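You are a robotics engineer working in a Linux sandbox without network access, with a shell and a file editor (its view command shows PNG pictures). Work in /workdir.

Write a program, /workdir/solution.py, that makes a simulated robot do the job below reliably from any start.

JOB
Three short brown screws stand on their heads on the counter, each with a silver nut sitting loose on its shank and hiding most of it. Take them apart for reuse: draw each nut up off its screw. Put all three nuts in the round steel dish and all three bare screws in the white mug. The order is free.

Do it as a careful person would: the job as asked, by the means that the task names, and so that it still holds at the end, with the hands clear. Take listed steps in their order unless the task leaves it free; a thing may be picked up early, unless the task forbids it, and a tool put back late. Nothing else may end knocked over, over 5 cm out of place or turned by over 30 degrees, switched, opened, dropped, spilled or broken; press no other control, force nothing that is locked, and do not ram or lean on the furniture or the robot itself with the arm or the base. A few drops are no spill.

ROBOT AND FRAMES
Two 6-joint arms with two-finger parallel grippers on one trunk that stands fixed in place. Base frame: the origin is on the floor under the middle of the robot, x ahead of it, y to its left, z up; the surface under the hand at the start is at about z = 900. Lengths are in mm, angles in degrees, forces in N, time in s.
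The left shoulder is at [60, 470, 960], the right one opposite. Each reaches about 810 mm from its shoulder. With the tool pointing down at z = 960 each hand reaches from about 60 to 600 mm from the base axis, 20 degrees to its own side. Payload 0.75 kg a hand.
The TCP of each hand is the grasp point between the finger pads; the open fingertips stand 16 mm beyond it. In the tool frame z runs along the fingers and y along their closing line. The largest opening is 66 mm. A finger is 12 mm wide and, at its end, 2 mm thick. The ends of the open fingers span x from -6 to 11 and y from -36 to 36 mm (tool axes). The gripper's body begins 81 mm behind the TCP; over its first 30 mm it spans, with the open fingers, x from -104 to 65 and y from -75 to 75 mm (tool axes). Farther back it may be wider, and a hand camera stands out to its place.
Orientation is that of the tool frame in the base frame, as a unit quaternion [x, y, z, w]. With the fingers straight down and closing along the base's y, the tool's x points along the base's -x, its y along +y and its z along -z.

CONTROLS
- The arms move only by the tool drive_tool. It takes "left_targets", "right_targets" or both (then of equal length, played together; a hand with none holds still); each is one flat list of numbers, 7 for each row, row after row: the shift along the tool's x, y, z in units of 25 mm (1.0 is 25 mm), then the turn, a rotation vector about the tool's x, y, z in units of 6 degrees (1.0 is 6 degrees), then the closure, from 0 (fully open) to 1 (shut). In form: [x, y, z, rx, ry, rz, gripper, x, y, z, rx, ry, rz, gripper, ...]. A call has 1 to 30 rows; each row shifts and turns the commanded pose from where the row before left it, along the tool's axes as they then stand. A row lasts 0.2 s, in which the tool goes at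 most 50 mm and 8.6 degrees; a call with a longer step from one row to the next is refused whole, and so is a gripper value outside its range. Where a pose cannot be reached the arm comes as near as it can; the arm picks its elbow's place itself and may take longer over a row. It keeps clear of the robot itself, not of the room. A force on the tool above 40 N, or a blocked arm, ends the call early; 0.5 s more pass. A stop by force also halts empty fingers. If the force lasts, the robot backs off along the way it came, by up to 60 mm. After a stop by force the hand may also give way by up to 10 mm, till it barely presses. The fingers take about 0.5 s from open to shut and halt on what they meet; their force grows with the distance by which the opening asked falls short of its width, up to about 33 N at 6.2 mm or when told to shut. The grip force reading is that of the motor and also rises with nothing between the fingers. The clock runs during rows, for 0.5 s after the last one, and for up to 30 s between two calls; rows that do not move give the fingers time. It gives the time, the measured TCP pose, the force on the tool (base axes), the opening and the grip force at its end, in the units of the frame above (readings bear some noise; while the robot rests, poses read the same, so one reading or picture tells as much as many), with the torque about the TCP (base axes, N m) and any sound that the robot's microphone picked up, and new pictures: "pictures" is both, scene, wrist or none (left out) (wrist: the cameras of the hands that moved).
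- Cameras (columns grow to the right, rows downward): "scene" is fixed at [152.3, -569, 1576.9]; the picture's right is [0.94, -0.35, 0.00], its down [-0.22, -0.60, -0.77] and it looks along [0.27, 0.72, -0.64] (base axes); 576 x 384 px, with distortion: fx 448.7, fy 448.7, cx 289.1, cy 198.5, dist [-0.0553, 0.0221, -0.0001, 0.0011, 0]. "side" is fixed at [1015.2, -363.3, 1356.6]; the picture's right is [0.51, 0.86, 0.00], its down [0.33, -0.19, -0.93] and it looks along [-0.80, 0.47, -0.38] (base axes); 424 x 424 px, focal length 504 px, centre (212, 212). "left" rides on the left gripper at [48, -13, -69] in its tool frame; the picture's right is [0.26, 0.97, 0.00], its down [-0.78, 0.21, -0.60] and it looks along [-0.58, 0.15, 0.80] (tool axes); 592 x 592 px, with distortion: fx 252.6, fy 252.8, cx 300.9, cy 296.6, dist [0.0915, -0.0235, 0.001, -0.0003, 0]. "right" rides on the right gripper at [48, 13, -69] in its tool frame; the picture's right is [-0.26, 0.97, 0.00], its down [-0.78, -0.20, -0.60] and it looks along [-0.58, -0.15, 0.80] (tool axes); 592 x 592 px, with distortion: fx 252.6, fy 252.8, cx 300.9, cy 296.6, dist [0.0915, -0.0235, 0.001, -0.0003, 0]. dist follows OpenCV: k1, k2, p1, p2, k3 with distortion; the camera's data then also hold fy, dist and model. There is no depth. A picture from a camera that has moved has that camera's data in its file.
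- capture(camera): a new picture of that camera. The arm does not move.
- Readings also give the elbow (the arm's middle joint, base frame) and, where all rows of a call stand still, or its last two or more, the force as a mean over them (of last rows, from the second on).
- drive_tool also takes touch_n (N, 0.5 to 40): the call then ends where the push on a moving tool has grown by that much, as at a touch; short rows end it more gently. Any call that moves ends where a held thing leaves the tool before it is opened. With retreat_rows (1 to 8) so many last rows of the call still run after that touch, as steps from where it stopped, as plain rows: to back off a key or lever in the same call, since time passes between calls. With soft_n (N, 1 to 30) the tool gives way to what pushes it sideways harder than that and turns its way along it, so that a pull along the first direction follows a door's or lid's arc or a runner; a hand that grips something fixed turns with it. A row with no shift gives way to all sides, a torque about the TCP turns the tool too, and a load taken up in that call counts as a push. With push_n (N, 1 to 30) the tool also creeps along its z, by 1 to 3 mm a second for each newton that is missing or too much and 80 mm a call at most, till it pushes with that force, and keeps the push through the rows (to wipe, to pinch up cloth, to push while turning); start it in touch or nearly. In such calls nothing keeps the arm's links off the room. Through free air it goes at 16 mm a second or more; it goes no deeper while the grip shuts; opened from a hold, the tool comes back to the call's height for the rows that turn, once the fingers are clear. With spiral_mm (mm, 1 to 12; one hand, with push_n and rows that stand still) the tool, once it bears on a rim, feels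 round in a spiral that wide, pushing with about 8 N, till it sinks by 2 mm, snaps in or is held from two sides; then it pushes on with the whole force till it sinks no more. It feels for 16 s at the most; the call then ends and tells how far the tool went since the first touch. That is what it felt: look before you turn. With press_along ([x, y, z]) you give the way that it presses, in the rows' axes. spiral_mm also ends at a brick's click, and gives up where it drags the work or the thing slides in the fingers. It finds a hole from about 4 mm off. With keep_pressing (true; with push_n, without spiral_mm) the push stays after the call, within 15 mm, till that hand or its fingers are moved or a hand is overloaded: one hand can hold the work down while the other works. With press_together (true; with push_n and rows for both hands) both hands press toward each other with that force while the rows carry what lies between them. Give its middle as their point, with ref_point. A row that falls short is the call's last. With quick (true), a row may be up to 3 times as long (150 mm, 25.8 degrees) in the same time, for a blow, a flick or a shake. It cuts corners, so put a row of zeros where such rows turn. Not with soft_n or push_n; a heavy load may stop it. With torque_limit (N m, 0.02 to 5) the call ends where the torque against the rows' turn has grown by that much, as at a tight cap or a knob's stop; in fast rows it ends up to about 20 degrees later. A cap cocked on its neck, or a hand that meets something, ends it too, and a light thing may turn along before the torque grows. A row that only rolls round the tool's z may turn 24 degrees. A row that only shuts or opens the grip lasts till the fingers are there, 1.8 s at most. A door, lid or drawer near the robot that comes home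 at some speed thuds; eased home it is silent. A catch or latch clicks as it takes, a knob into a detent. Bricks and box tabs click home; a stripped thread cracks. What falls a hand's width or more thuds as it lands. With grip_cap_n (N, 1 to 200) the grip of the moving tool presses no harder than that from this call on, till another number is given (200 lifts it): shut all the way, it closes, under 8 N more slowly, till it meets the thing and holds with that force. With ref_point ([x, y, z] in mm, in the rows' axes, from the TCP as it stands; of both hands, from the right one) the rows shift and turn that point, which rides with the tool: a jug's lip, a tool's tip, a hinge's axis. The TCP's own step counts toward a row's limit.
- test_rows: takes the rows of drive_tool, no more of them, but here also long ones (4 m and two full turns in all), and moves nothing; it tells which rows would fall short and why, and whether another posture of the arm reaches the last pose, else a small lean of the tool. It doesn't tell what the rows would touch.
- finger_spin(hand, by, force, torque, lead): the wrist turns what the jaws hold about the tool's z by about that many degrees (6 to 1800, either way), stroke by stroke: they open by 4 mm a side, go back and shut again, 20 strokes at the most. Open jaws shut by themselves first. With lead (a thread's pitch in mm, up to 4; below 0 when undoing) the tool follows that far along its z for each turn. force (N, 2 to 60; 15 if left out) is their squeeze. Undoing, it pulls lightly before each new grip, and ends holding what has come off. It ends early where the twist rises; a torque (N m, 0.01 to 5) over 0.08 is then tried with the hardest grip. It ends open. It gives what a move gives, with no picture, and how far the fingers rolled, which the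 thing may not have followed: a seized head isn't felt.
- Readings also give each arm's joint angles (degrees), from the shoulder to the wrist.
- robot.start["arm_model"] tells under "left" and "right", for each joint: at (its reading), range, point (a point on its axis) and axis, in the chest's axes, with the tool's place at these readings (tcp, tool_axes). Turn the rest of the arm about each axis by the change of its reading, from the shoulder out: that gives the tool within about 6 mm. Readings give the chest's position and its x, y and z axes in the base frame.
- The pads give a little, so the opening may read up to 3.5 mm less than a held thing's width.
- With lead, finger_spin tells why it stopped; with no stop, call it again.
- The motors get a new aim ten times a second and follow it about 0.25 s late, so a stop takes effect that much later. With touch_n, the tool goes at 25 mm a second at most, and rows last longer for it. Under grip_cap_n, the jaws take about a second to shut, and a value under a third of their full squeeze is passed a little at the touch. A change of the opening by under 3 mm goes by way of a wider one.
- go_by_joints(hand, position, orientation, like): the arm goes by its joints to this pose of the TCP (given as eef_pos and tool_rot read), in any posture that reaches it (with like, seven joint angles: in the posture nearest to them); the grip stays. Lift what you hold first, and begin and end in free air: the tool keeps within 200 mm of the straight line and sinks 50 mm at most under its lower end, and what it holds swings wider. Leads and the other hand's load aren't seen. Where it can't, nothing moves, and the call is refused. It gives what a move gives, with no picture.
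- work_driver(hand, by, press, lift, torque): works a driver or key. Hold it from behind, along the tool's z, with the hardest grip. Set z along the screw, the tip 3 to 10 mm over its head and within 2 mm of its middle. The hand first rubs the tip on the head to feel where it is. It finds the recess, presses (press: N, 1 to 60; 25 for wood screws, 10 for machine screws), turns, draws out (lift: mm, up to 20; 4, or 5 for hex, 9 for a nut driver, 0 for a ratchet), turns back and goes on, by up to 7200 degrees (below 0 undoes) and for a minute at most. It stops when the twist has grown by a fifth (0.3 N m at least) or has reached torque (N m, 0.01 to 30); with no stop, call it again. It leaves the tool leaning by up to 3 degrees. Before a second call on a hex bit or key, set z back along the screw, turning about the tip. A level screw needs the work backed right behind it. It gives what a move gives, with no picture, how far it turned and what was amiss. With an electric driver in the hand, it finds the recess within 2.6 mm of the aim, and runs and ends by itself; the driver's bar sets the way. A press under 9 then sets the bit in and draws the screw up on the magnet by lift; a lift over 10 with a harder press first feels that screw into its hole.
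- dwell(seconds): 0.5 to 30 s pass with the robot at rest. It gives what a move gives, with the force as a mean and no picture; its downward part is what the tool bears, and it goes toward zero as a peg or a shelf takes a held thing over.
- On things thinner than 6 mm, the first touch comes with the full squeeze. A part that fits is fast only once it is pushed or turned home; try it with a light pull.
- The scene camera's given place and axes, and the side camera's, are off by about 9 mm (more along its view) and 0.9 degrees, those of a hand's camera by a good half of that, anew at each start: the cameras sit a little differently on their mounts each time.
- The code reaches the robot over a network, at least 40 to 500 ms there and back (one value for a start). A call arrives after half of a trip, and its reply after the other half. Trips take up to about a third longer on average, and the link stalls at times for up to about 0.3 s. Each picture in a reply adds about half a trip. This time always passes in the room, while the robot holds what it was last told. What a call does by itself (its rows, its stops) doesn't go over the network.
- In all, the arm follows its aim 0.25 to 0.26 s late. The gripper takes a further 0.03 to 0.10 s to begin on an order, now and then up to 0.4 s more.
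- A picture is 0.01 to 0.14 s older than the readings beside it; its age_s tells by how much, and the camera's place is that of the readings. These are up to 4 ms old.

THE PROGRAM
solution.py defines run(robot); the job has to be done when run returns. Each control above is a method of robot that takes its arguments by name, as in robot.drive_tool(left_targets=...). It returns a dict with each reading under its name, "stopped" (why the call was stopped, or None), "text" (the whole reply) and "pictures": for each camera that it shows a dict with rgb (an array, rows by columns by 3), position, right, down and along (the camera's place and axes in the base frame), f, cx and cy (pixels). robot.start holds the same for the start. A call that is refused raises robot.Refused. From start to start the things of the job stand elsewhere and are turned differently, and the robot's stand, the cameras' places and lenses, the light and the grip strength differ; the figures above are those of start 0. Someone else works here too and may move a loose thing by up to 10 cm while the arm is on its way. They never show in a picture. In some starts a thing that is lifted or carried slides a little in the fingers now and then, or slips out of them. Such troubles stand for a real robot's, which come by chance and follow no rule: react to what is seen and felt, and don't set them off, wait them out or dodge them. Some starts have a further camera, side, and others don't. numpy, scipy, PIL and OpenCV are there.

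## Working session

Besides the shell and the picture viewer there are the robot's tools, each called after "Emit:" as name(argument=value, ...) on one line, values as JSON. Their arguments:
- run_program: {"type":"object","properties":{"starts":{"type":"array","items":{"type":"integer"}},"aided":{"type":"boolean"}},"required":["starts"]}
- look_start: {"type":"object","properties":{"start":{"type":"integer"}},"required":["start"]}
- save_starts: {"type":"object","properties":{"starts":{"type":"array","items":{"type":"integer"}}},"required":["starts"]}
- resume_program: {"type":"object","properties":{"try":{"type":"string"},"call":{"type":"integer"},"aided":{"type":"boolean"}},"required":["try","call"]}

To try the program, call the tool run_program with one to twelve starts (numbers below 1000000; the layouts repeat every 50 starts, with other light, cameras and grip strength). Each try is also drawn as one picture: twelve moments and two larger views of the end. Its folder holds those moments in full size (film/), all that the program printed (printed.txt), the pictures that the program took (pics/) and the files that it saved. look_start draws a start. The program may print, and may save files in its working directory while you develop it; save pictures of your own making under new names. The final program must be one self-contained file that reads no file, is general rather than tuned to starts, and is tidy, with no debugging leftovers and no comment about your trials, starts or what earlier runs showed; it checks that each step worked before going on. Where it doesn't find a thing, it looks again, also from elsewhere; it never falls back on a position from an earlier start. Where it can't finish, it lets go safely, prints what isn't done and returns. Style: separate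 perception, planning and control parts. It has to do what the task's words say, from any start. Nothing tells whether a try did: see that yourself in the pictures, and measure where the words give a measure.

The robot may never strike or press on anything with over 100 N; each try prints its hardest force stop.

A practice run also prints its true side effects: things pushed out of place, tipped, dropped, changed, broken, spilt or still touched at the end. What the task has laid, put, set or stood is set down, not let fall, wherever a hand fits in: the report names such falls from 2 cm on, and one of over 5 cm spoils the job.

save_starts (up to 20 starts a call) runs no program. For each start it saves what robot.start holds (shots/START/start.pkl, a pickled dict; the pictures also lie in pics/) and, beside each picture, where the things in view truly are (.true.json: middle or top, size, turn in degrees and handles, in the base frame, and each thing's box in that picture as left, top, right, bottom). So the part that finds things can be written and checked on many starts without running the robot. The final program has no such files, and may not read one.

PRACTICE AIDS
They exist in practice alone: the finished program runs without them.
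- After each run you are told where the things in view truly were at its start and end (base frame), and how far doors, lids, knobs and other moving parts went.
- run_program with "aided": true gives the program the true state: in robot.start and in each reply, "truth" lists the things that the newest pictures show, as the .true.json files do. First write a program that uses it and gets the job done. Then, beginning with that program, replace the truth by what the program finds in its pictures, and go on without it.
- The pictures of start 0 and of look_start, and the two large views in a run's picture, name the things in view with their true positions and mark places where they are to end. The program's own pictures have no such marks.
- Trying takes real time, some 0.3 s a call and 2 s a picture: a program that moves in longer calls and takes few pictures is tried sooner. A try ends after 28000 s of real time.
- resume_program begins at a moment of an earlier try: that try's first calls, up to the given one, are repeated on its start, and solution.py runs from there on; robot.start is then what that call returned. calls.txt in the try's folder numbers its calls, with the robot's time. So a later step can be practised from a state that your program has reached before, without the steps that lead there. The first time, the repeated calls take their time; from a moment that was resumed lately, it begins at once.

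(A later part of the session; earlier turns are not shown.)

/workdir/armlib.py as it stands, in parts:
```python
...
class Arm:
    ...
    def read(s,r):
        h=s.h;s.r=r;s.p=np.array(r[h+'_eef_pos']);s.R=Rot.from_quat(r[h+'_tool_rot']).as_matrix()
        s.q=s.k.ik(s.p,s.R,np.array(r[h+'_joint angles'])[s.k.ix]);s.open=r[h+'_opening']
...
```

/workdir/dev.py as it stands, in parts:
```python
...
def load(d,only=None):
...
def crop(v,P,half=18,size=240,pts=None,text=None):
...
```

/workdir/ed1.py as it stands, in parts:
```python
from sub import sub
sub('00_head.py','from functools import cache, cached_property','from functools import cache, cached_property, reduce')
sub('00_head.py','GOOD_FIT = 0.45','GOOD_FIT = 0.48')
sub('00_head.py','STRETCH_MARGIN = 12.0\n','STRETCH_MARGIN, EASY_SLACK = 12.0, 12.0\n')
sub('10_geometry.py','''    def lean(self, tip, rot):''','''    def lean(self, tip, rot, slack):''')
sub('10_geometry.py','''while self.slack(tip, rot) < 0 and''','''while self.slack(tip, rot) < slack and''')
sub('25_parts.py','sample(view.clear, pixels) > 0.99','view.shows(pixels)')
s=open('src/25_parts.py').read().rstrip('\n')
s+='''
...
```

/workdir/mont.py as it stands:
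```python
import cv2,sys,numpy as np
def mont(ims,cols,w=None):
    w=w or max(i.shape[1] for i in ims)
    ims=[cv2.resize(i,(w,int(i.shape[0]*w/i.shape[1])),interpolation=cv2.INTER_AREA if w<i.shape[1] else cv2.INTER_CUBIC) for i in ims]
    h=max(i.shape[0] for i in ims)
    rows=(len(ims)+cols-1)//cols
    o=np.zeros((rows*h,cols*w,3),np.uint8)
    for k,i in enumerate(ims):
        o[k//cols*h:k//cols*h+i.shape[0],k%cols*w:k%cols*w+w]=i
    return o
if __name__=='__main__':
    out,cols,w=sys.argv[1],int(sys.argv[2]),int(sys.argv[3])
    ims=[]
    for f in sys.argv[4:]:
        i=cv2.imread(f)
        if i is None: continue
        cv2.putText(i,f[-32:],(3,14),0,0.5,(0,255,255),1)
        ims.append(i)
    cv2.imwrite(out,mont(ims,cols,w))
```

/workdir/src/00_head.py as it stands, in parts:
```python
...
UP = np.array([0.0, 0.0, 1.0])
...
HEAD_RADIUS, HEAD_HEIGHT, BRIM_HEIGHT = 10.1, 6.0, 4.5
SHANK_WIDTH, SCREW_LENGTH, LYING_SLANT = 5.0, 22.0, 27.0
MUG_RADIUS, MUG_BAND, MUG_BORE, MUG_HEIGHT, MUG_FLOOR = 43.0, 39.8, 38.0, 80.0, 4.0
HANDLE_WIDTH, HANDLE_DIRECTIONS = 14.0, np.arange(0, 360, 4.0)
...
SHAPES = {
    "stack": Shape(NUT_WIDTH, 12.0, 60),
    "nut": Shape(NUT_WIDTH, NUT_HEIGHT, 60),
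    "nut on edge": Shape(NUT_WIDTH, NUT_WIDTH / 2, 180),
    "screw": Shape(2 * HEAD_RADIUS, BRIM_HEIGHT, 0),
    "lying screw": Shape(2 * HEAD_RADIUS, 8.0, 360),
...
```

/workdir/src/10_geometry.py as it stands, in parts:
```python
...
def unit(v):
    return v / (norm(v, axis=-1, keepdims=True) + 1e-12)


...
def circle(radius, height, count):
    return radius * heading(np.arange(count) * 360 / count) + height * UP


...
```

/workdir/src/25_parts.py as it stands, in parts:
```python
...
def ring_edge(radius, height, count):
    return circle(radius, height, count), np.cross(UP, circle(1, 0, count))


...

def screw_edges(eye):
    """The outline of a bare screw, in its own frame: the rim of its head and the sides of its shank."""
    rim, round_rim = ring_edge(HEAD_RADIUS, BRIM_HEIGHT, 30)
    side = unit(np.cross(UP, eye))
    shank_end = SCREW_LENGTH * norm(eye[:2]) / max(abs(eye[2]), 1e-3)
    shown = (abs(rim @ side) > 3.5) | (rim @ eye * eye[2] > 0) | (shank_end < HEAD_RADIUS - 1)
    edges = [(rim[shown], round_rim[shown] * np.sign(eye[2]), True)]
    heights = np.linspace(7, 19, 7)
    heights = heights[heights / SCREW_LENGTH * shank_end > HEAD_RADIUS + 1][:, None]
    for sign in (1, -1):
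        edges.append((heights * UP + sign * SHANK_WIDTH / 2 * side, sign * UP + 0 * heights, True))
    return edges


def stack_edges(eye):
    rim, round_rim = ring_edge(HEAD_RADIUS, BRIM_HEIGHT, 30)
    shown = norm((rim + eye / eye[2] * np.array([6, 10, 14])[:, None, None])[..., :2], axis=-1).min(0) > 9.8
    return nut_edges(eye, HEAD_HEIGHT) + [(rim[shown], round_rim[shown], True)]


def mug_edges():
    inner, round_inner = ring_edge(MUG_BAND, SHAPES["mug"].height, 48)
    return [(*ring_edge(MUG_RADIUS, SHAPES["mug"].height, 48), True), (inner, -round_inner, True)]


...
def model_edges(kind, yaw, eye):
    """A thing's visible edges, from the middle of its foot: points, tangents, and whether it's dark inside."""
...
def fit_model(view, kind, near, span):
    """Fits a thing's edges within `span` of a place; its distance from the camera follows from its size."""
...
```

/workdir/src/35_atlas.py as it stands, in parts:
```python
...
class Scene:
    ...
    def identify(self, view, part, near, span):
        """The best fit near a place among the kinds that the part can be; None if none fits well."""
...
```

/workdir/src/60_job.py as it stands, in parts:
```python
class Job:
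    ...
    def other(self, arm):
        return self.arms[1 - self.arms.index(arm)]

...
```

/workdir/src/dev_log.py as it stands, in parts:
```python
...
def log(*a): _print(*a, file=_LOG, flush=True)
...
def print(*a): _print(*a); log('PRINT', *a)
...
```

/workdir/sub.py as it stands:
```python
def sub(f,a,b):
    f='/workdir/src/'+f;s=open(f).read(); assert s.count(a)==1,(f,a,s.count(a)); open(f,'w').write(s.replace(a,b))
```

```bash
cd /workdir; cat fits.py pre.sh; grep -n "DROP" -A45 runs/013_start62/log.txt | cut -c1-200 | head -130
```

```text
from dev import *
import sys
d=sys.argv[1]; ns=eval(sys.argv[2])
start,V,M=load(d,ns)
ims=[]
for v in V:
    for kind,place,yaw,score,o,a in getattr(v,'fits',[]):
        if len(sys.argv)>3 and kind not in sys.argv[3].split(','): continue
        v.origin,v.axes=o,a
        pts=place+model_edges(kind,yaw,unit(o-place))[0]
        ims.append(crop(v,place+SHAPES[kind].height*UP,max(18,SHAPES[kind].width*.7),240,pts,'%d %s %.2f\nyaw %.0f z %.1f'%(v.n,kind,score,yaw,place[2])))
n=min(6,len(ims))
while len(ims)%n: ims.append(ims[0]*0)
cv2.imwrite('v/fits.png',np.vstack([np.hstack(ims[i:i+n]) for i in range(0,len(ims),n)]))
# usage: pre.sh rundir nlines
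grep -v -E '= add' $1/log.txt | grep -B$2 'PRINT Setback' | sed -e 's/place=array//g; s/np.float64//g; s/kind=//g' | cut -c1-170
147:DROP screw [ 407.4  -169.1  1014.88]
148-   grip r t 165.8 (30,) 30.1 0.0 [ 409.1 -170.5 1014. ]  [('heard', 'thud')]
149-   grip r t 167.2 (0,) 0.0 25.0 [ 409.  -170.5 1013.9]  
150-   move r t 169.1 [ 426.2 -152.6 1015. ] err [ 0.5 -0.2 -0.1] F [-17.5, -16.4, -9.8] op 0.0  
151-PRINT Setback with a screw: it slipped out of the fingers.
152-> recover . right
153-> put_away . P(screw [ 426.7 -152.8  900. ] sb0)
154-> inspect . right P(screw [ 426.7 -152.8  900. ] sb0)
155-   grip r t 170.4 (66.0,) 65.5 0.0 [ 426.1 -153.5 1015.8]  
156-   move r t 172.4 [ 444.2 -149.1 1015. ] err [ 0.7  0.5 -6.6] F [21.7, 18.8, 8.7] op 65.5  
157-   view 30 right
158-  = add . S(mug [ 425.2 -154.3  902. ] 0.79) T([ 425.8 -154.1  901.2] n6) -> T([ 425.8 -154.1  901.2] n6) cpu 0.0 [ 0.08 -0.21 -0.3   2.04 -1.84 -0.9   0.15  0.35 -0.39 -2.14  0.19  0.35]
159-      fit 30 screw near [ 512. -178.  900.] -> [ 519.5 -169.7  878.8] score 0.33 share 1.00 yaw 0 [-0.14  0.16]
160-      fit 30 lying screw near [ 512. -178.  900.] -> [ 504.6 -171.9  900.4] score 0.34 share 1.00 yaw 342 [0.23 0.13]
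161-  = identify . . P(screw [ 426.7 -152.8  900. ] sb0) . . -> None cpu 0.4
162-      fit 30 screw near [ 426.7 -152.8  900. ] -> [ 413.2 -168.5  883. ] score 0.61 share 1.00 yaw 0 [-1.16 -0.55]
163-      fit 30 lying screw near [ 426.7 -152.8  900. ] -> [ 414.7 -165.8  904.3] score 0.34 share 1.00 yaw 206 [-0.93 -0.55]
164-  = identify . . P(screw [ 426.7 -152.8  900. ] sb0) . . -> None cpu 0.8
165-   move r t 178.2 [ 425.9 -164.9 1087.5] err [ 0.4 -0.2  2. ] F [3.4, 3.6, -6.1] op 65.5  
166-   view 31 right
167-  = add . S(mug [ 426.1 -154.1  902.6] 0.80) T([ 425.9 -154.1  901.3] n7) -> T([ 425.9 -154.1  901.3] n7) cpu 0.0 [ 0.08 -0.21 -0.3   2.04 -1.84 -0.9   0.15  0.37 -0.42 -2.15  0.21  0.35]
168-      fit 31 screw near [ 510. -166.  900.] -> [ 505.5 -165.5  894.5] score 0.30 share 1.00 yaw 0 [0.07 0.13]
169-      fit 31 lying screw near [ 510. -166.  900.] -> [ 508.3 -155.6  887.9] score 0.31 share 1.00 yaw 226 [-0.22  0.15]
170-  = identify . . P(screw [ 426.7 -152.8  900. ] sb0) . . -> None cpu 0.3
171-      fit 31 screw near [ 426.7 -152.8  900. ] -> [ 411.5 -167.8  887.7] score 0.71 share 1.00 yaw 0 [-1.34 -0.56]
172-      fit 31 lying screw near [ 426.7 -152.8  900. ] -> [ 416.6 -164.3  885.3] score 0.37 share 1.00 yaw 217 [-0.98 -0.57]
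173-  = identify . . P(screw [ 426.7 -152.8  900. ] sb0) . . -> None cpu 0.8
174-> look_into_dish .
175-   grip r t 182.7 (66.0,) 65.5 0.1 [ 426.5 -165.5 1090. ]  
176-   move r t 185.9 [ 319.2   -8.4 1017.7] err [-2.2 -0.1  2.1] F [-10.5, -20.4, -6.8] op 65.5  
177-   view 32 right
178-  = add . S(dish [313.7  -2.  897.7] 0.74) T([313.1  -2.1 898.4] n6) -> T([313.1  -2.1 898.4] n6) cpu 0.0 [ 0.07 -0.2  -0.3   2.   -1.86 -0.91  0.15  0.36 -0.41 -2.16  0.2   0.37]
179-      fit 32 nut near [295.1  -2.1 912.4] -> [294.9   0.1 908.1] score 0.70 share 1.00 yaw 31 [0.06 0.04]
180-      fit 32 nut on edge near [295.1  -2.1 912.4] -> [296.2   1.8 892.2] score 0.46 share 1.00 yaw 108 [0.11 0.03]
181-      fit 32 screw near [295.1  -2.1 912.4] -> [295.7   0.9 904.4] score 0.46 share 1.00 yaw 0 [0.23 0.02]
182-      fit 32 lying screw near [295.1  -2.1 912.4] -> [294.2  -2.  897.7] score 0.41 share 1.00 yaw 55 [-0.3   0.01]
183-      fit 32 nut near [364.1   3.9 912.4] -> [382.5  20.1 891.8] score 0.24 share 1.00 yaw 62 [-0.22  0.  ]
184-      fit 32 nut on edge near [364.1   3.9 912.4] -> [380.6  14.9 890.9] score 0.26 share 1.00 yaw 21 [0.2  0.04]
185-      fit 32 screw near [364.1   3.9 912.4] -> [382.3  19.7 892.7] score 0.18 share 1.00 yaw 0 [-0.17 -0.01]
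186-      fit 32 lying screw near [364.1   3.9 912.4] -> [372.9   6.4 905.9] score 0.23 share 1.00 yaw 190 [0.19 0.03]
187-      fit 32 nut near [358.1  21.9 912.4] -> [374.7  38.9 891.8] score 0.20 share 1.00 yaw 8 [-0.43 -0.05]
188-      fit 32 nut on edge near [358.1  21.9 912.4] -> [353.3  14.4 908.1] score 0.25 share 1.00 yaw 130 [0.39 0.02]
189-      fit 32 screw near [358.1  21.9 912.4] -> [373.3  37.  897.2] score 0.18 share 1.00 yaw 0 [-0.37 -0.04]
190-      fit 32 lying screw near [358.1  21.9 912.4] -> [371.1  20.2 892.5] score 0.22 share 1.00 yaw 197 [0.29 0.02]
191-      fit 32 nut near [343.1  42.9 912.4] -> [357.1  56.6 895.6] score 0.19 share 1.00 yaw 17 [ 0.16 -0.02]
192-      fit 32 nut on edge near [343.1  42.9 912.4] -> [355.9  55.2 890.8] score 0.25 share 1.00 yaw 48 [0.05 0.03]
--
308:DROP screw [ 430.6  -199.33 1015.52]
309-   grip r t 284.9 (30,) 30.0 0.0 [ 431.4 -199.3 1014.8]  
310-   grip r t 286.3 (0,) 0.0 25.7 [ 431.5 -199.1 1015.1]  
311-   move r t 288.3 [ 426.7 -174.6 1015.2] err [ 0.  -0.  -1.5] F [-17.5, -14.2, -8.3] op 0.0  
312-PRINT Setback with a screw: it slipped out of the fingers.
313-> recover . right
314-> put_away . P(screw [ 426.7 -174.6  900. ] sb0)
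315-> inspect . right P(screw [ 426.7 -174.6  900. ] sb0)
316-   grip r t 289.6 (66.0,) 66.0 0.0 [ 426.4 -174.2 1014.1]  
317-   move r t 291.6 [ 444.3 -171.6 1015. ] err [ 0.1 -0.4 -0. ] F [14.3, 11.9, 3.5] op 66.0  
318-   view 50 right
319-  = add . S(mug [ 426.6 -154.5  902.2] 0.75) T([ 426.3 -154.1  901.5] n8) -> T([ 426.3 -154.1  901.5] n8) cpu 0.0 [ 0.06 -0.19 -0.29  1.94 -1.85 -0.91  0.16  0.34 -0.39 -2.19  0.12  0.37]
320-      fit 50 screw near [ 518. -166.  900.] -> [ 523.5 -157.1  878.2] score 0.18 share 1.00 yaw 0 [0.06 0.1 ]
321-      fit 50 lying screw near [ 518. -166.  900.] -> [ 515.9 -168.   899.8] score 0.22 share 1.00 yaw 334 [0.08 0.14]
322-  = identify . . P(screw [ 426.7 -174.6  900. ] sb0) . . -> None cpu 0.5
323-      fit 50 screw near [ 426.7 -174.6  900. ] -> [ 413.5 -165.1  883.3] score 0.66 share 1.00 yaw 0 [-1.27 -0.58]
324-      fit 50 lying screw near [ 426.7 -174.6  900. ] -> [ 414.8 -176.   893. ] score 0.36 share 1.00 yaw 509 [-1.17 -0.53]
325-  = identify . . P(screw [ 426.7 -174.6  900. ] sb0) . . -> None cpu 1.0
326-   move r t 297.9 [ 425.5 -186.7 1087.5] err [ 0.4 -0.4  1.1] F [-0.6, 1.1, -7.9] op 66.0  
327-   view 51 right
328-  = add . S(mug [ 426.4 -154.4  901.8] 0.81) T([ 426.3 -154.1  901.5] n9) -> T([ 426.3 -154.1  901.5] n9) cpu 0.0 [ 0.06 -0.19 -0.29  1.94 -1.85 -0.91  0.16  0.34 -0.39 -2.19  0.12  0.37]
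329-      fit 51 screw near [ 426.7 -174.6  900. ] -> [ 416.9 -161.2  870.7] score 0.64 share 1.00 yaw 0 [-1.06 -0.53]
330-      fit 51 lying screw near [ 426.7 -174.6  900. ] -> [ 416.3 -171.9  883.3] score 0.48 share 1.00 yaw 136 [-1.01 -0.47]
331-  = identify . . P(screw [ 426.7 -174.6  900. ] sb0) . . -> None cpu 0.8
332-> look_into_dish .
333-   grip r t 302.1 (66.0,) 66.0 0.1 [ 426.  -187.1 1090.8]  
334-   move r t 305.6 [ 319.9   -8.  1017.4] err [-1.1 -0.8 -6. ] F [-10.5, -19.5, -6.9] op 66.0  
335-   view 52 right
336-  = add . S(dish [313.9  -1.6 897.9] 0.74) T([313.5  -1.8 898.2] n8) -> T([313.5  -1.8 898.2] n8) cpu 0.0 [ 0.06 -0.19 -0.29  1.93 -1.85 -0.91  0.16  0.34 -0.38 -2.19  0.12  0.38]
337-      fit 52 nut near [295.5  -1.8 912.2] -> [294.9   0.2 909.1] score 0.68 share 1.00 yaw 31 [0.01 0.05]
338-      fit 52 nut on edge near [295.5  -1.8 912.2] -> [295.8   2.2 893.1] score 0.47 share 1.00 yaw 106 [0.06 0.04]
339-      fit 52 screw near [295.5  -1.8 912.2] -> [296.    2.4 902.1] score 0.45 share 1.00 yaw 0 [0.2  0.03]
340-      fit 52 lying screw near [295.5  -1.8 912.2] -> [294.2  -3.  903.3] score 0.42 share 1.00 yaw 55 [-0.24  0.01]
341-      fit 52 nut near [307.5 -31.8 912.2] -> [314.1 -28.4 895.9] score 0.65 share 1.00 yaw 58 [-0.13  0.02]
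342-      fit 52 nut on edge near [307.5 -31.8 912.2] -> [314.3 -28.1 890.8] score 0.51 share 1.00 yaw 120 [-0.05  0.03]
343-      fit 52 screw near [307.5 -31.8 912.2] -> [308.7 -29.9 894.8] score 0.32 share 1.00 yaw 0 [-0.41  0.02]
344-      fit 52 lying screw near [307.5 -31.8 912.2] -> [310.7 -32.2 892.3] score 0.39 share 1.00 yaw 323 [-0.53 -0.  ]
345-      fit 52 nut near [364.5   4.2 912.2] -> [379.5  20.1 891.6] score 0.18 share 1.00 yaw -1 [0.23 0.02]
346-      fit 52 nut on edge near [364.5   4.2 912.2] -> [381.7  10.8 891.4] score 0.27 share 1.00 yaw 21 [0.24 0.02]
347-      fit 52 screw near [364.5   4.2 912.2] -> [379.7  17.8 899.3] score 0.19 share 1.00 yaw 0 [-0.14 -0.02]
348-      fit 52 lying screw near [364.5   4.2 912.2] -> [378.5   8.8 895.6] score 0.23 share 1.00 yaw 187 [0.21 0.03]
349-      fit 52 nut near [343.5  43.2 912.2] -> [357.3  57.2 894.5] score 0.20 share 1.00 yaw 22 [ 0.15 -0.02]
350-      fit 52 nut on edge near [343.5  43.2 912.2] -> [355.   55.1 892.7] score 0.24 share 1.00 yaw 49 [0.03 0.02]
351-      fit 52 screw near [343.5  43.2 912.2] -> [342.1  41.2 908.5] score 0.15 share 1.00 yaw 0 [-0.08 -0.01]
352-      fit 52 lying screw near [343.5  43.2 912.2] -> [346.   39.3 914.3] score 0.32 share 1.00 yaw 231 [-0.16 -0.  ]
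353-      fit 52 nut near [361.5  19.2 912.2] -> [377.5  35.1 891.7] score 0.20 share 1.00 yaw 7 [-0.28 -0.03]
```

```bash
cd /workdir && for s in 62 64 65; do echo == $s; awk '/> pick/{p=1} /> put_away|> deliver/{p=0} p&&/fit [0-9]+ lying/' runs/013_start$s/log.txt | cut -c1-150 | head -12; grep "identify.*S(lying" runs/013_start$s/log.txt | head -5; done
```

```text
== 62
      fit 116 lying screw near [ 369.9 -427.9  900.8] -> [ 369.3 -428.2  903. ] score 0.63 share 1.00 yaw 206 [-1.15 -0.31]
      fit 117 lying screw near [ 369.7 -428.   901.4] -> [ 368.7 -428.6  904. ] score 0.62 share 1.00 yaw 206 [-1.13 -0.33]
      fit 118 lying screw near [ 369.2 -428.3  902.3] -> [ 369.2 -428.8  901.1] score 0.51 share 1.00 yaw 207 [-0.85 -0.29]
      fit 119 lying screw near [ 369.3 -428.6  901.8] -> [ 370.4 -426.1  897.5] score 0.39 share 1.00 yaw 321 [-0.87 -0.2 ]
      fit 122 lying screw near [ 369.6 -428.4  900.6] -> [ 369.1 -428.6  901.7] score 0.64 share 1.00 yaw 206 [-1.14 -0.3 ]
      fit 123 lying screw near [ 369.4 -428.5  900.9] -> [ 368.5 -428.8  904. ] score 0.62 share 1.00 yaw 206 [-1.11 -0.32]
      fit 124 lying screw near [ 369.  -428.6  901.8] -> [ 369.2 -428.5  900.7] score 0.52 share 1.00 yaw 207 [-0.87 -0.31]
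      fit 125 lying screw near [ 369.1 -428.6  901.4] -> [ 370.1 -425.9  897.5] score 0.37 share 1.00 yaw 319 [-0.83 -0.19]
      fit 128 lying screw near [ 369.4 -428.3  900.4] -> [ 368.4 -428.8  904. ] score 0.63 share 1.00 yaw 207 [-1.14 -0.32]
      fit 129 lying screw near [ 368.9 -428.5  901.3] -> [ 368.3 -428.5  902.9] score 0.61 share 1.00 yaw 207 [-1.11 -0.34]
      fit 130 lying screw near [ 368.6 -428.5  901.9] -> [ 369.  -428.7  900.3] score 0.52 share 1.00 yaw 207 [-0.84 -0.3 ]
      fit 131 lying screw near [ 368.8 -428.6  901.3] -> [ 369.1 -425.2  902.1] score 0.40 share 1.00 yaw 314 [-0.79 -0.16]
  = identify . . P(screw [ 368. -430.  900.] sb0) . . -> S(lying screw [ 369.5 -428.1  905.2] 0.68) cpu 0.4
  = identify . . P(lying screw [ 369.3 -428.6  901.8] sb1) . . -> S(lying screw [ 369.3 -428.4  903.8] 0.67) cpu 0.3
  = identify . . P(lying screw [ 369.1 -428.6  901.4] sb2) . . -> S(lying screw [ 369.2 -428.3  902.8] 0.68) cpu 0.4
  = identify . . P(lying screw [ 368.8 -428.6  901.3] sb3) . . -> S(lying screw [ 368.5 -428.4  903.9] 0.68) cpu 0.5
  = identify . . P(screw [690.7 339.8 900. ] sb0) . . -> S(lying screw [697.4 327.1 881.7] 0.49) cpu 0.5
== 64
      fit 54 lying screw near [ 604.4 -226.8  899. ] -> [ 609.2 -225.4  885.7] score 0.62 share 1.00 yaw 36 [-1.38 -0.53]
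      fit 55 lying screw near [ 605.4 -226.9  895.6] -> [ 607.7 -225.5  891.7] score 0.57 share 1.00 yaw 33 [-1.4  -0.56]
      fit 56 lying screw near [ 607.4 -225.8  892.1] -> [ 614.2 -222.1  882. ] score 0.55 share 1.00 yaw 32 [-1.25 -0.54]
      fit 57 lying screw near [ 610.4 -224.2  887.4] -> [ 618.5 -221.   878.1] score 0.53 share 1.00 yaw 26 [-0.85 -0.45]
      fit 58 lying screw near [ 618.5 -221.   878.1] -> [ 615.6 -222.1  878.8] score 0.51 share 1.00 yaw 30 [-0.85 -0.41]
      fit 59 lying screw near [ 615.6 -222.1  878.8] -> [ 615.8 -222.3  879.6] score 0.51 share 1.00 yaw 30 [-0.88 -0.41]
      fit 60 lying screw near [ 615.8 -222.3  879.6] -> [ 615.8 -222.1  879.4] score 0.51 share 1.00 yaw 30 [-0.88 -0.41]
      fit 61 lying screw near [ 615.8 -222.1  879.4] -> [ 616.4 -222.   878. ] score 0.50 share 1.00 yaw 30 [-0.9  -0.41]
      fit 62 lying screw near [ 616.4 -222.   878. ] -> [ 616.2 -221.5  877.6] score 0.49 share 1.00 yaw 25 [-0.9  -0.41]
      fit 63 lying screw near [ 616.2 -221.5  877.6] -> [ 622.5 -222.4  873.6] score 0.40 share 1.00 yaw 26 [-0.56 -0.35]
      fit 66 lying screw near [ 606.  -227.3  900.3] -> [ 603.9 -228.2  902.7] score 0.72 share 1.00 yaw 28 [-1.37 -0.55]
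      fit 67 lying screw near [ 604.8 -227.9  900.8] -> [ 604.2 -228.   902. ] score 0.76 share 1.00 yaw 30 [-1.29 -0.52]
  = identify . . P(screw [ 510.8 -159.1  900. ] sb0) . . -> S(lying screw [ 614.7 -231.6  881.3] 0.63) cpu 0.3
  = identify . . P(lying screw [ 604.9 -229.5  899.1] sb0) . . -> S(lying screw [ 610.4 -223.9  880.4] 0.65) cpu 0.3
  = identify . . P(lying screw [ 616.2 -221.5  877.6] sb1) . . -> S(lying screw [ 605.5 -227.5  901.6] 0.74) cpu 0.5
  = identify . . P(screw [706.7 326.  900. ] sb0) . . -> S(lying screw [724.3 333.  892.1] 0.52) cpu 0.7
  = identify . . P(lying screw [722.4 332.4 899.1] sb1) . . -> S(lying screw [722.7 332.6 895.5] 0.51) cpu 0.7
== 65
      fit 82 lying screw near [316.5 164.6 900.3] -> [317.4 165.6 899.9] score 0.45 share 1.00 yaw 349 [-0.71 -0.35]
      fit 116 lying screw near [ 702.6 -443.5  899.9] -> [ 701.4 -443.4  901.6] score 0.69 share 1.00 yaw 724 [-1.05 -0.36]
      fit 117 lying screw near [ 702.1 -443.4  900.4] -> [ 704.6 -442.4  896.5] score 0.59 share 1.00 yaw 355 [-1.01 -0.37]
      fit 118 lying screw near [ 703.  -442.9  899.2] -> [ 704.1 -440.9  896.4] score 0.50 share 1.00 yaw 346 [-1.11 -0.41]
      fit 119 lying screw near [ 703.4 -442.3  897.8] -> [ 705.2 -441.4  897.6] score 0.37 share 1.00 yaw 147 [-0.98 -0.36]
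      fit 122 lying screw near [ 702.7 -444.7  899.3] -> [ 702.  -445.6  901.6] score 0.64 share 1.00 yaw 32 [-1.02 -0.35]
      fit 123 lying screw near [ 702.7 -445.2  900.1] -> [ 702.7 -446.1  900.2] score 0.57 share 1.00 yaw 19 [-1.09 -0.37]
      fit 124 lying screw near [ 702.8 -445.6  900. ] -> [ 706.9 -443.7  895.4] score 0.43 share 1.00 yaw 10 [-0.97 -0.36]
      fit 143 lying screw near [ 702.  -443.8  901.1] -> [ 700.1 -444.5  903.7] score 0.67 share 1.00 yaw 380 [-1.04 -0.36]
      fit 144 lying screw near [ 701.2 -444.1  902.1] -> [ 703.  -443.4  899.5] score 0.64 share 1.00 yaw 8 [-1.06 -0.35]
      fit 145 lying screw near [ 701.9 -443.8  901.1] -> [ 704.  -442.4  897.9] score 0.42 share 1.00 yaw 364 [-0.94 -0.35]
      fit 148 lying screw near [ 702.6 -444.5  899.5] -> [ 701.  -444.8  902.6] score 0.68 share 1.00 yaw 741 [-1.02 -0.35]
  = identify . . P(screw [271.  184.3 900. ] sb0) . . -> S(lying screw [317.6 166.  899.3] 0.67) cpu 0.4
  = identify . . P(lying screw [317.5 166.1 899.9] sb0) . . -> S(lying screw [317.4 165.7 898.8] 0.60) cpu 0.4
  = identify . . P(lying screw [317.3 165.8 899.8] sb1) . . -> S(lying screw [317.  166.  900.7] 0.60) cpu 0.3
  = identify . . P(lying screw [317.1 166.  900.1] sb2) . . -> S(lying screw [316.3 164.8 902.2] 0.58) cpu 0.6
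  = identify . . P(lying screw [316.5 164.6 900.3] sb3) . . -> S(lying screw [316.4 164.4 900.6] 0.60) cpu 0.6
```

```bash
cd /workdir && cat > t24.py <<'EOF'
from dev import *
ims=[]
for d,ns in eval(sys.argv[1]):
    start,V,M=load('runs/'+d,ns)
    for v in V:
        F=[f for f in getattr(v,'fits',[]) if f[0]==sys.argv[2]]
        if not F: continue
        kind,place,yaw,score,o,a=max(F,key=lambda f:f[3])
        v.origin,v.axes=o,a
        pts=place+model_edges(kind,yaw,unit(o-place))[0]
        ims.append(crop(v,place+SHAPES[kind].height*UP,22,260,pts,'%s %d %.2f\nyaw %.0f z %.1f'%(d[9:],v.n,score,yaw,place[2])))
cv2.imwrite('v/a.png',mont(ims,6))
EOF
python3 t24.py "[('013_start62',range(114,120)),('013_start64',[52,54,55,56,57,58,64,66,67,68,69,70,71]),('013_start65',[80,82,114,116,117,118])]" "lying screw"
```

```text
(no output)
```

View /workdir/v/a.png

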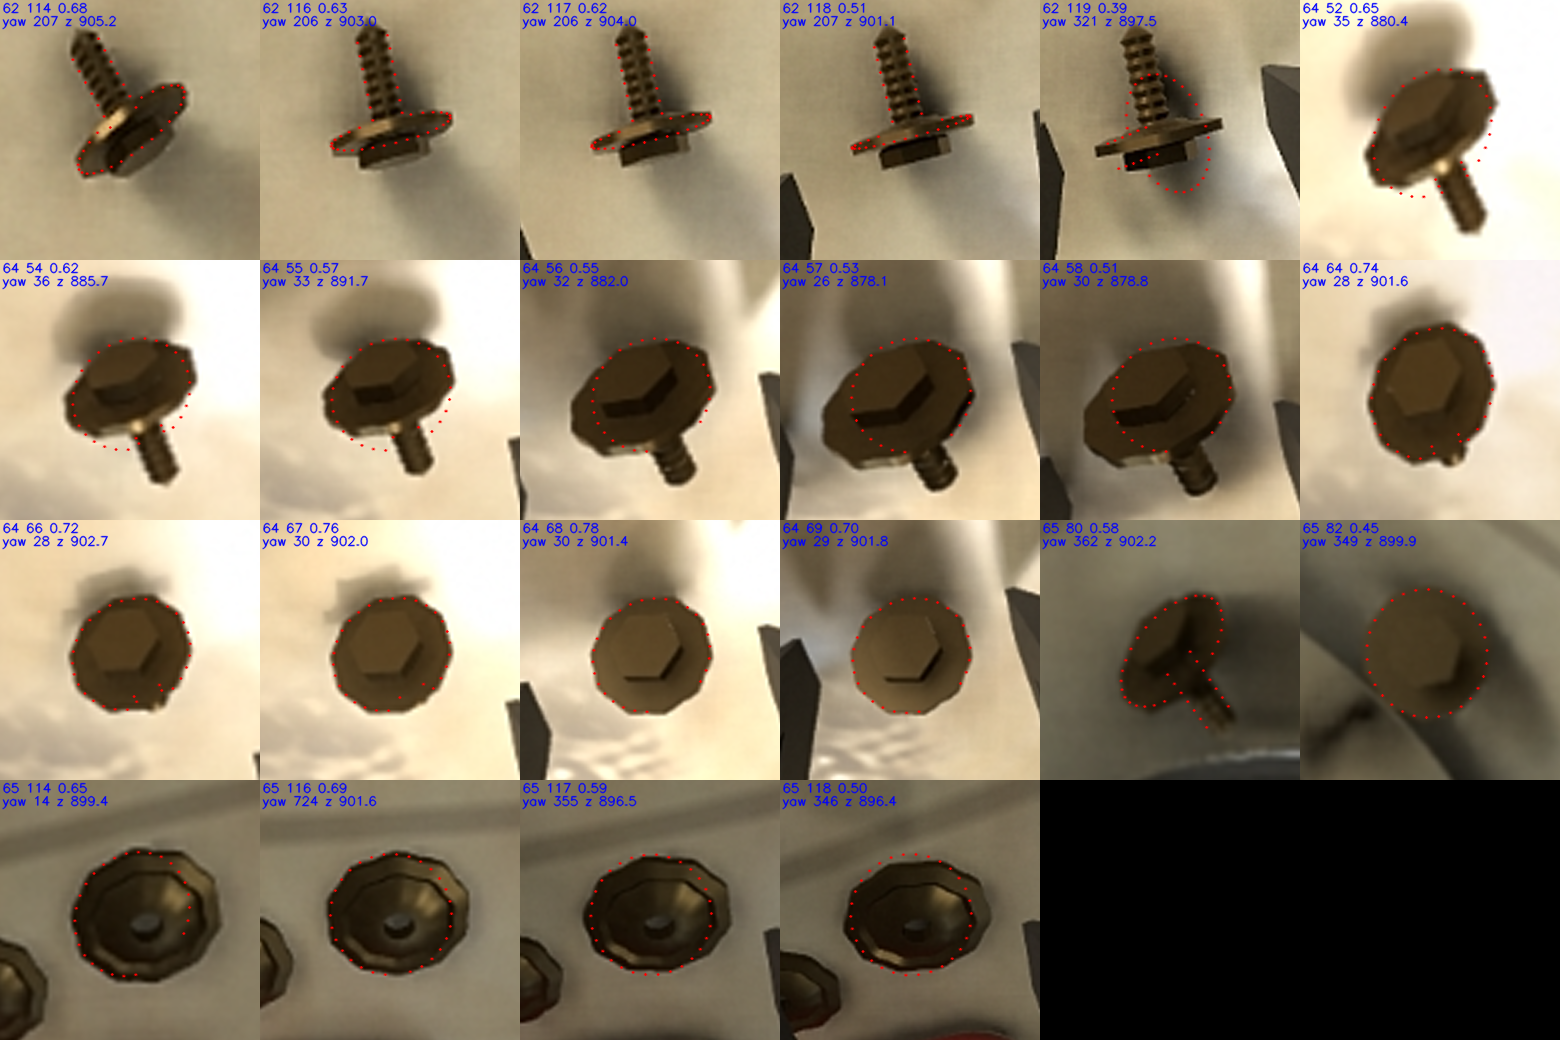

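```bash
cd /workdir && cat > t25.py <<'EOF'
import re,glob,sys,numpy as np
from collections import defaultdict
D=defaultdict(list)
for d in sorted(glob.glob('runs/%s_*'%sys.argv[1])):
    st=None;last={}
    for l in open(d+'/log.txt'):
        if l.startswith('> '): st=l.split()[1]
        m=re.match(r'\s+fit (\d+) (.*) near.*score ([\d.]+) share ([\d.]+) yaw \S+ \[(.*)\]',l)
        if m:
            last[m[2]]=[float(m[3]),*map(float,m[5].split())]
            if st in('pick','seize') and float(m[3])>.48: D[m[2],st].append(last[m[2]])
        m=re.match(r'  = identify.*-> S\(([a-z ]*) \[',l)
        if m: D[m[1],'id'].append(last[m[1]])
for k in sorted(D): print(k,len(D[k]),np.round(np.percentile(D[k],[0,5,50,95,100],axis=0).T,2).tolist())
EOF
python3 t25.py 013
```

```text
('lying screw', 'id') 52 [[0.48, 0.49, 0.6, 0.68, 0.74], [-1.47, -1.29, -1.12, -0.83, -0.66], [-0.61, -0.43, -0.33, 0.07, 0.34]]
('lying screw', 'pick') 66 [[0.49, 0.49, 0.6, 0.69, 0.78], [-1.4, -1.28, -1.1, -0.51, -0.44], [-0.56, -0.53, -0.32, 0.01, 0.03]]
('lying screw', 'seize') 7 [[0.49, 0.49, 0.51, 0.65, 0.7], [-0.9, -0.9, -0.88, -0.73, -0.68], [-0.45, -0.44, -0.41, -0.38, -0.36]]
('nut', 'id') 9 [[0.58, 0.58, 0.62, 0.72, 0.73], [-0.54, -0.5, -0.21, -0.18, -0.18], [0.13, 0.13, 0.21, 0.25, 0.25]]
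('nut', 'pick') 21 [[0.51, 0.52, 0.59, 0.64, 0.64], [-0.69, -0.56, -0.24, -0.03, 0.02], [0.13, 0.14, 0.19, 0.24, 0.24]]
('nut', 'seize') 7 [[0.49, 0.5, 0.56, 0.63, 0.64], [-0.65, -0.64, -0.39, 0.04, 0.04], [0.1, 0.1, 0.15, 0.18, 0.18]]
('screw', 'id') 18 [[0.49, 0.66, 0.74, 0.78, 0.78], [-1.45, -1.44, -1.35, -1.02, -0.8], [-0.55, -0.54, -0.46, -0.33, -0.05]]
('screw', 'pick') 48 [[0.72, 0.73, 0.76, 0.78, 0.8], [-1.5, -1.48, -1.39, -1.2, -1.14], [-0.57, -0.55, -0.46, -0.41, -0.36]]
('screw', 'seize') 22 [[0.68, 0.72, 0.78, 0.8, 0.81], [-1.51, -1.45, -1.34, -1.16, -1.12], [-0.49, -0.47, -0.42, -0.36, -0.31]]
('stack', 'id') 12 [[0.65, 0.65, 0.74, 0.78, 0.78], [-0.16, -0.15, -0.1, 0.05, 0.08], [0.21, 0.21, 0.23, 0.27, 0.28]]
('stack', 'pick') 36 [[0.63, 0.64, 0.67, 0.71, 0.73], [-0.62, -0.6, -0.32, -0.05, -0.02], [0.12, 0.14, 0.19, 0.25, 0.26]]
('stack', 'seize') 17 [[0.66, 0.66, 0.69, 0.72, 0.72], [-0.56, -0.54, -0.36, -0.19, 0.03], [0.11, 0.12, 0.15, 0.21, 0.22]]
```

```bash
cd /workdir && cat > ed3.py <<'EOF'
from sub import sub
import re
s=open('src/25_parts.py').read()
a=s.index('def screw_edges'); b=s.index('def stack_edges')
s=s[:a]+'''def screw_edges(eye):
    """The silhouette of a bare screw, in its own frame: what its head, brim and shank don't hide of each other."""
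    side = unit(np.cross(UP, eye))
    slant, upward = norm(eye[:2]), np.cross(eye, side)

    def covered(points, radius, low, high):
        across, along = abs(points @ side), points @ upward - slant * (low + high) / 2
        bulge = abs(eye[2]) * np.sqrt(np.maximum(radius ** 2 - across ** 2, 0))
        return (across < radius + 1) & (abs(along) < slant * (high - low) / 2 + bulge + 1)

    edges = []
    for piece in SCREW_PIECES:
        radius, low, high = piece
        ring, round_ring = ring_edge(radius, 0, round(3 * radius) * (radius > SHANK_WIDTH))
        ring[:, 2] = np.where(ring @ eye * eye[2] < 0, high, low)
        heights = np.arange(low + 2, high - 1, 2.0)[:, None]
        points = np.vstack([ring, heights * UP + radius * side, heights * UP - radius * side])
        tangents = np.vstack([round_ring * np.sign(eye[2]), UP + 0 * heights, 0 * heights - UP])
        shown = ~np.any([covered(points, *other) for other in SCREW_PIECES if other != piece], axis=0)
        edges.append((points[shown], tangents[shown], True))
    return edges


'''+s[b:]
open('src/25_parts.py','w').write(s)
sub('00_head.py','MUG_RADIUS, MUG_BAND','''SCREW_PIECES = ((5.6, 0.3, 4.3), (HEAD_RADIUS, 4.3, 4.7), (SHANK_WIDTH / 2, 5.0, 21.0))  # radius, from and to height
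MUG_RADIUS, MUG_BAND''')
sub('10_geometry.py','np.arange(count) * 360 / count','np.linspace(0, 360, count, endpoint=False)')
EOF
python3 ed3.py; cat > t26.py <<'EOF'
from dev import *
ims=[]
for d,ns in eval(sys.argv[1]):
    start,V,M=load('runs/'+d,ns)
    for v in V:
        F=[f for f in getattr(v,'fits',[]) if f[0]==sys.argv[2]]
        if not F: continue
        kind,place,yaw,score,o,a=max(F,key=lambda f:f[3])
        v.origin,v.axes=o,a
        near=place+(o-place-8*UP)*(900-place[2])/(o[2]-place[2]-8)
        f=fit_model(v,kind,near+[2,-2,0],10)
        pts=f.place+model_edges(kind,f.yaw,unit(o-f.place-8*UP))[0]
        ims.append(crop(v,f.place+SHAPES[kind].height*UP,22,220,pts,'%s %d %.2f (%.2f)\nyaw %.0f z %.1f (%.1f)'%(d[9:],v.n,f.score,score,f.yaw%360,f.place[2],place[2])))
cv2.imwrite('v/a.png',mont(ims,7))
EOF
python3 t26.py "[('013_start62',range(114,120)),('013_start64',[52,54,55,56,57,58,64,66,67,68,69,70,71]),('013_start65',[80,82,114,116,117])]" "lying screw"
```

```text
(no output)
```

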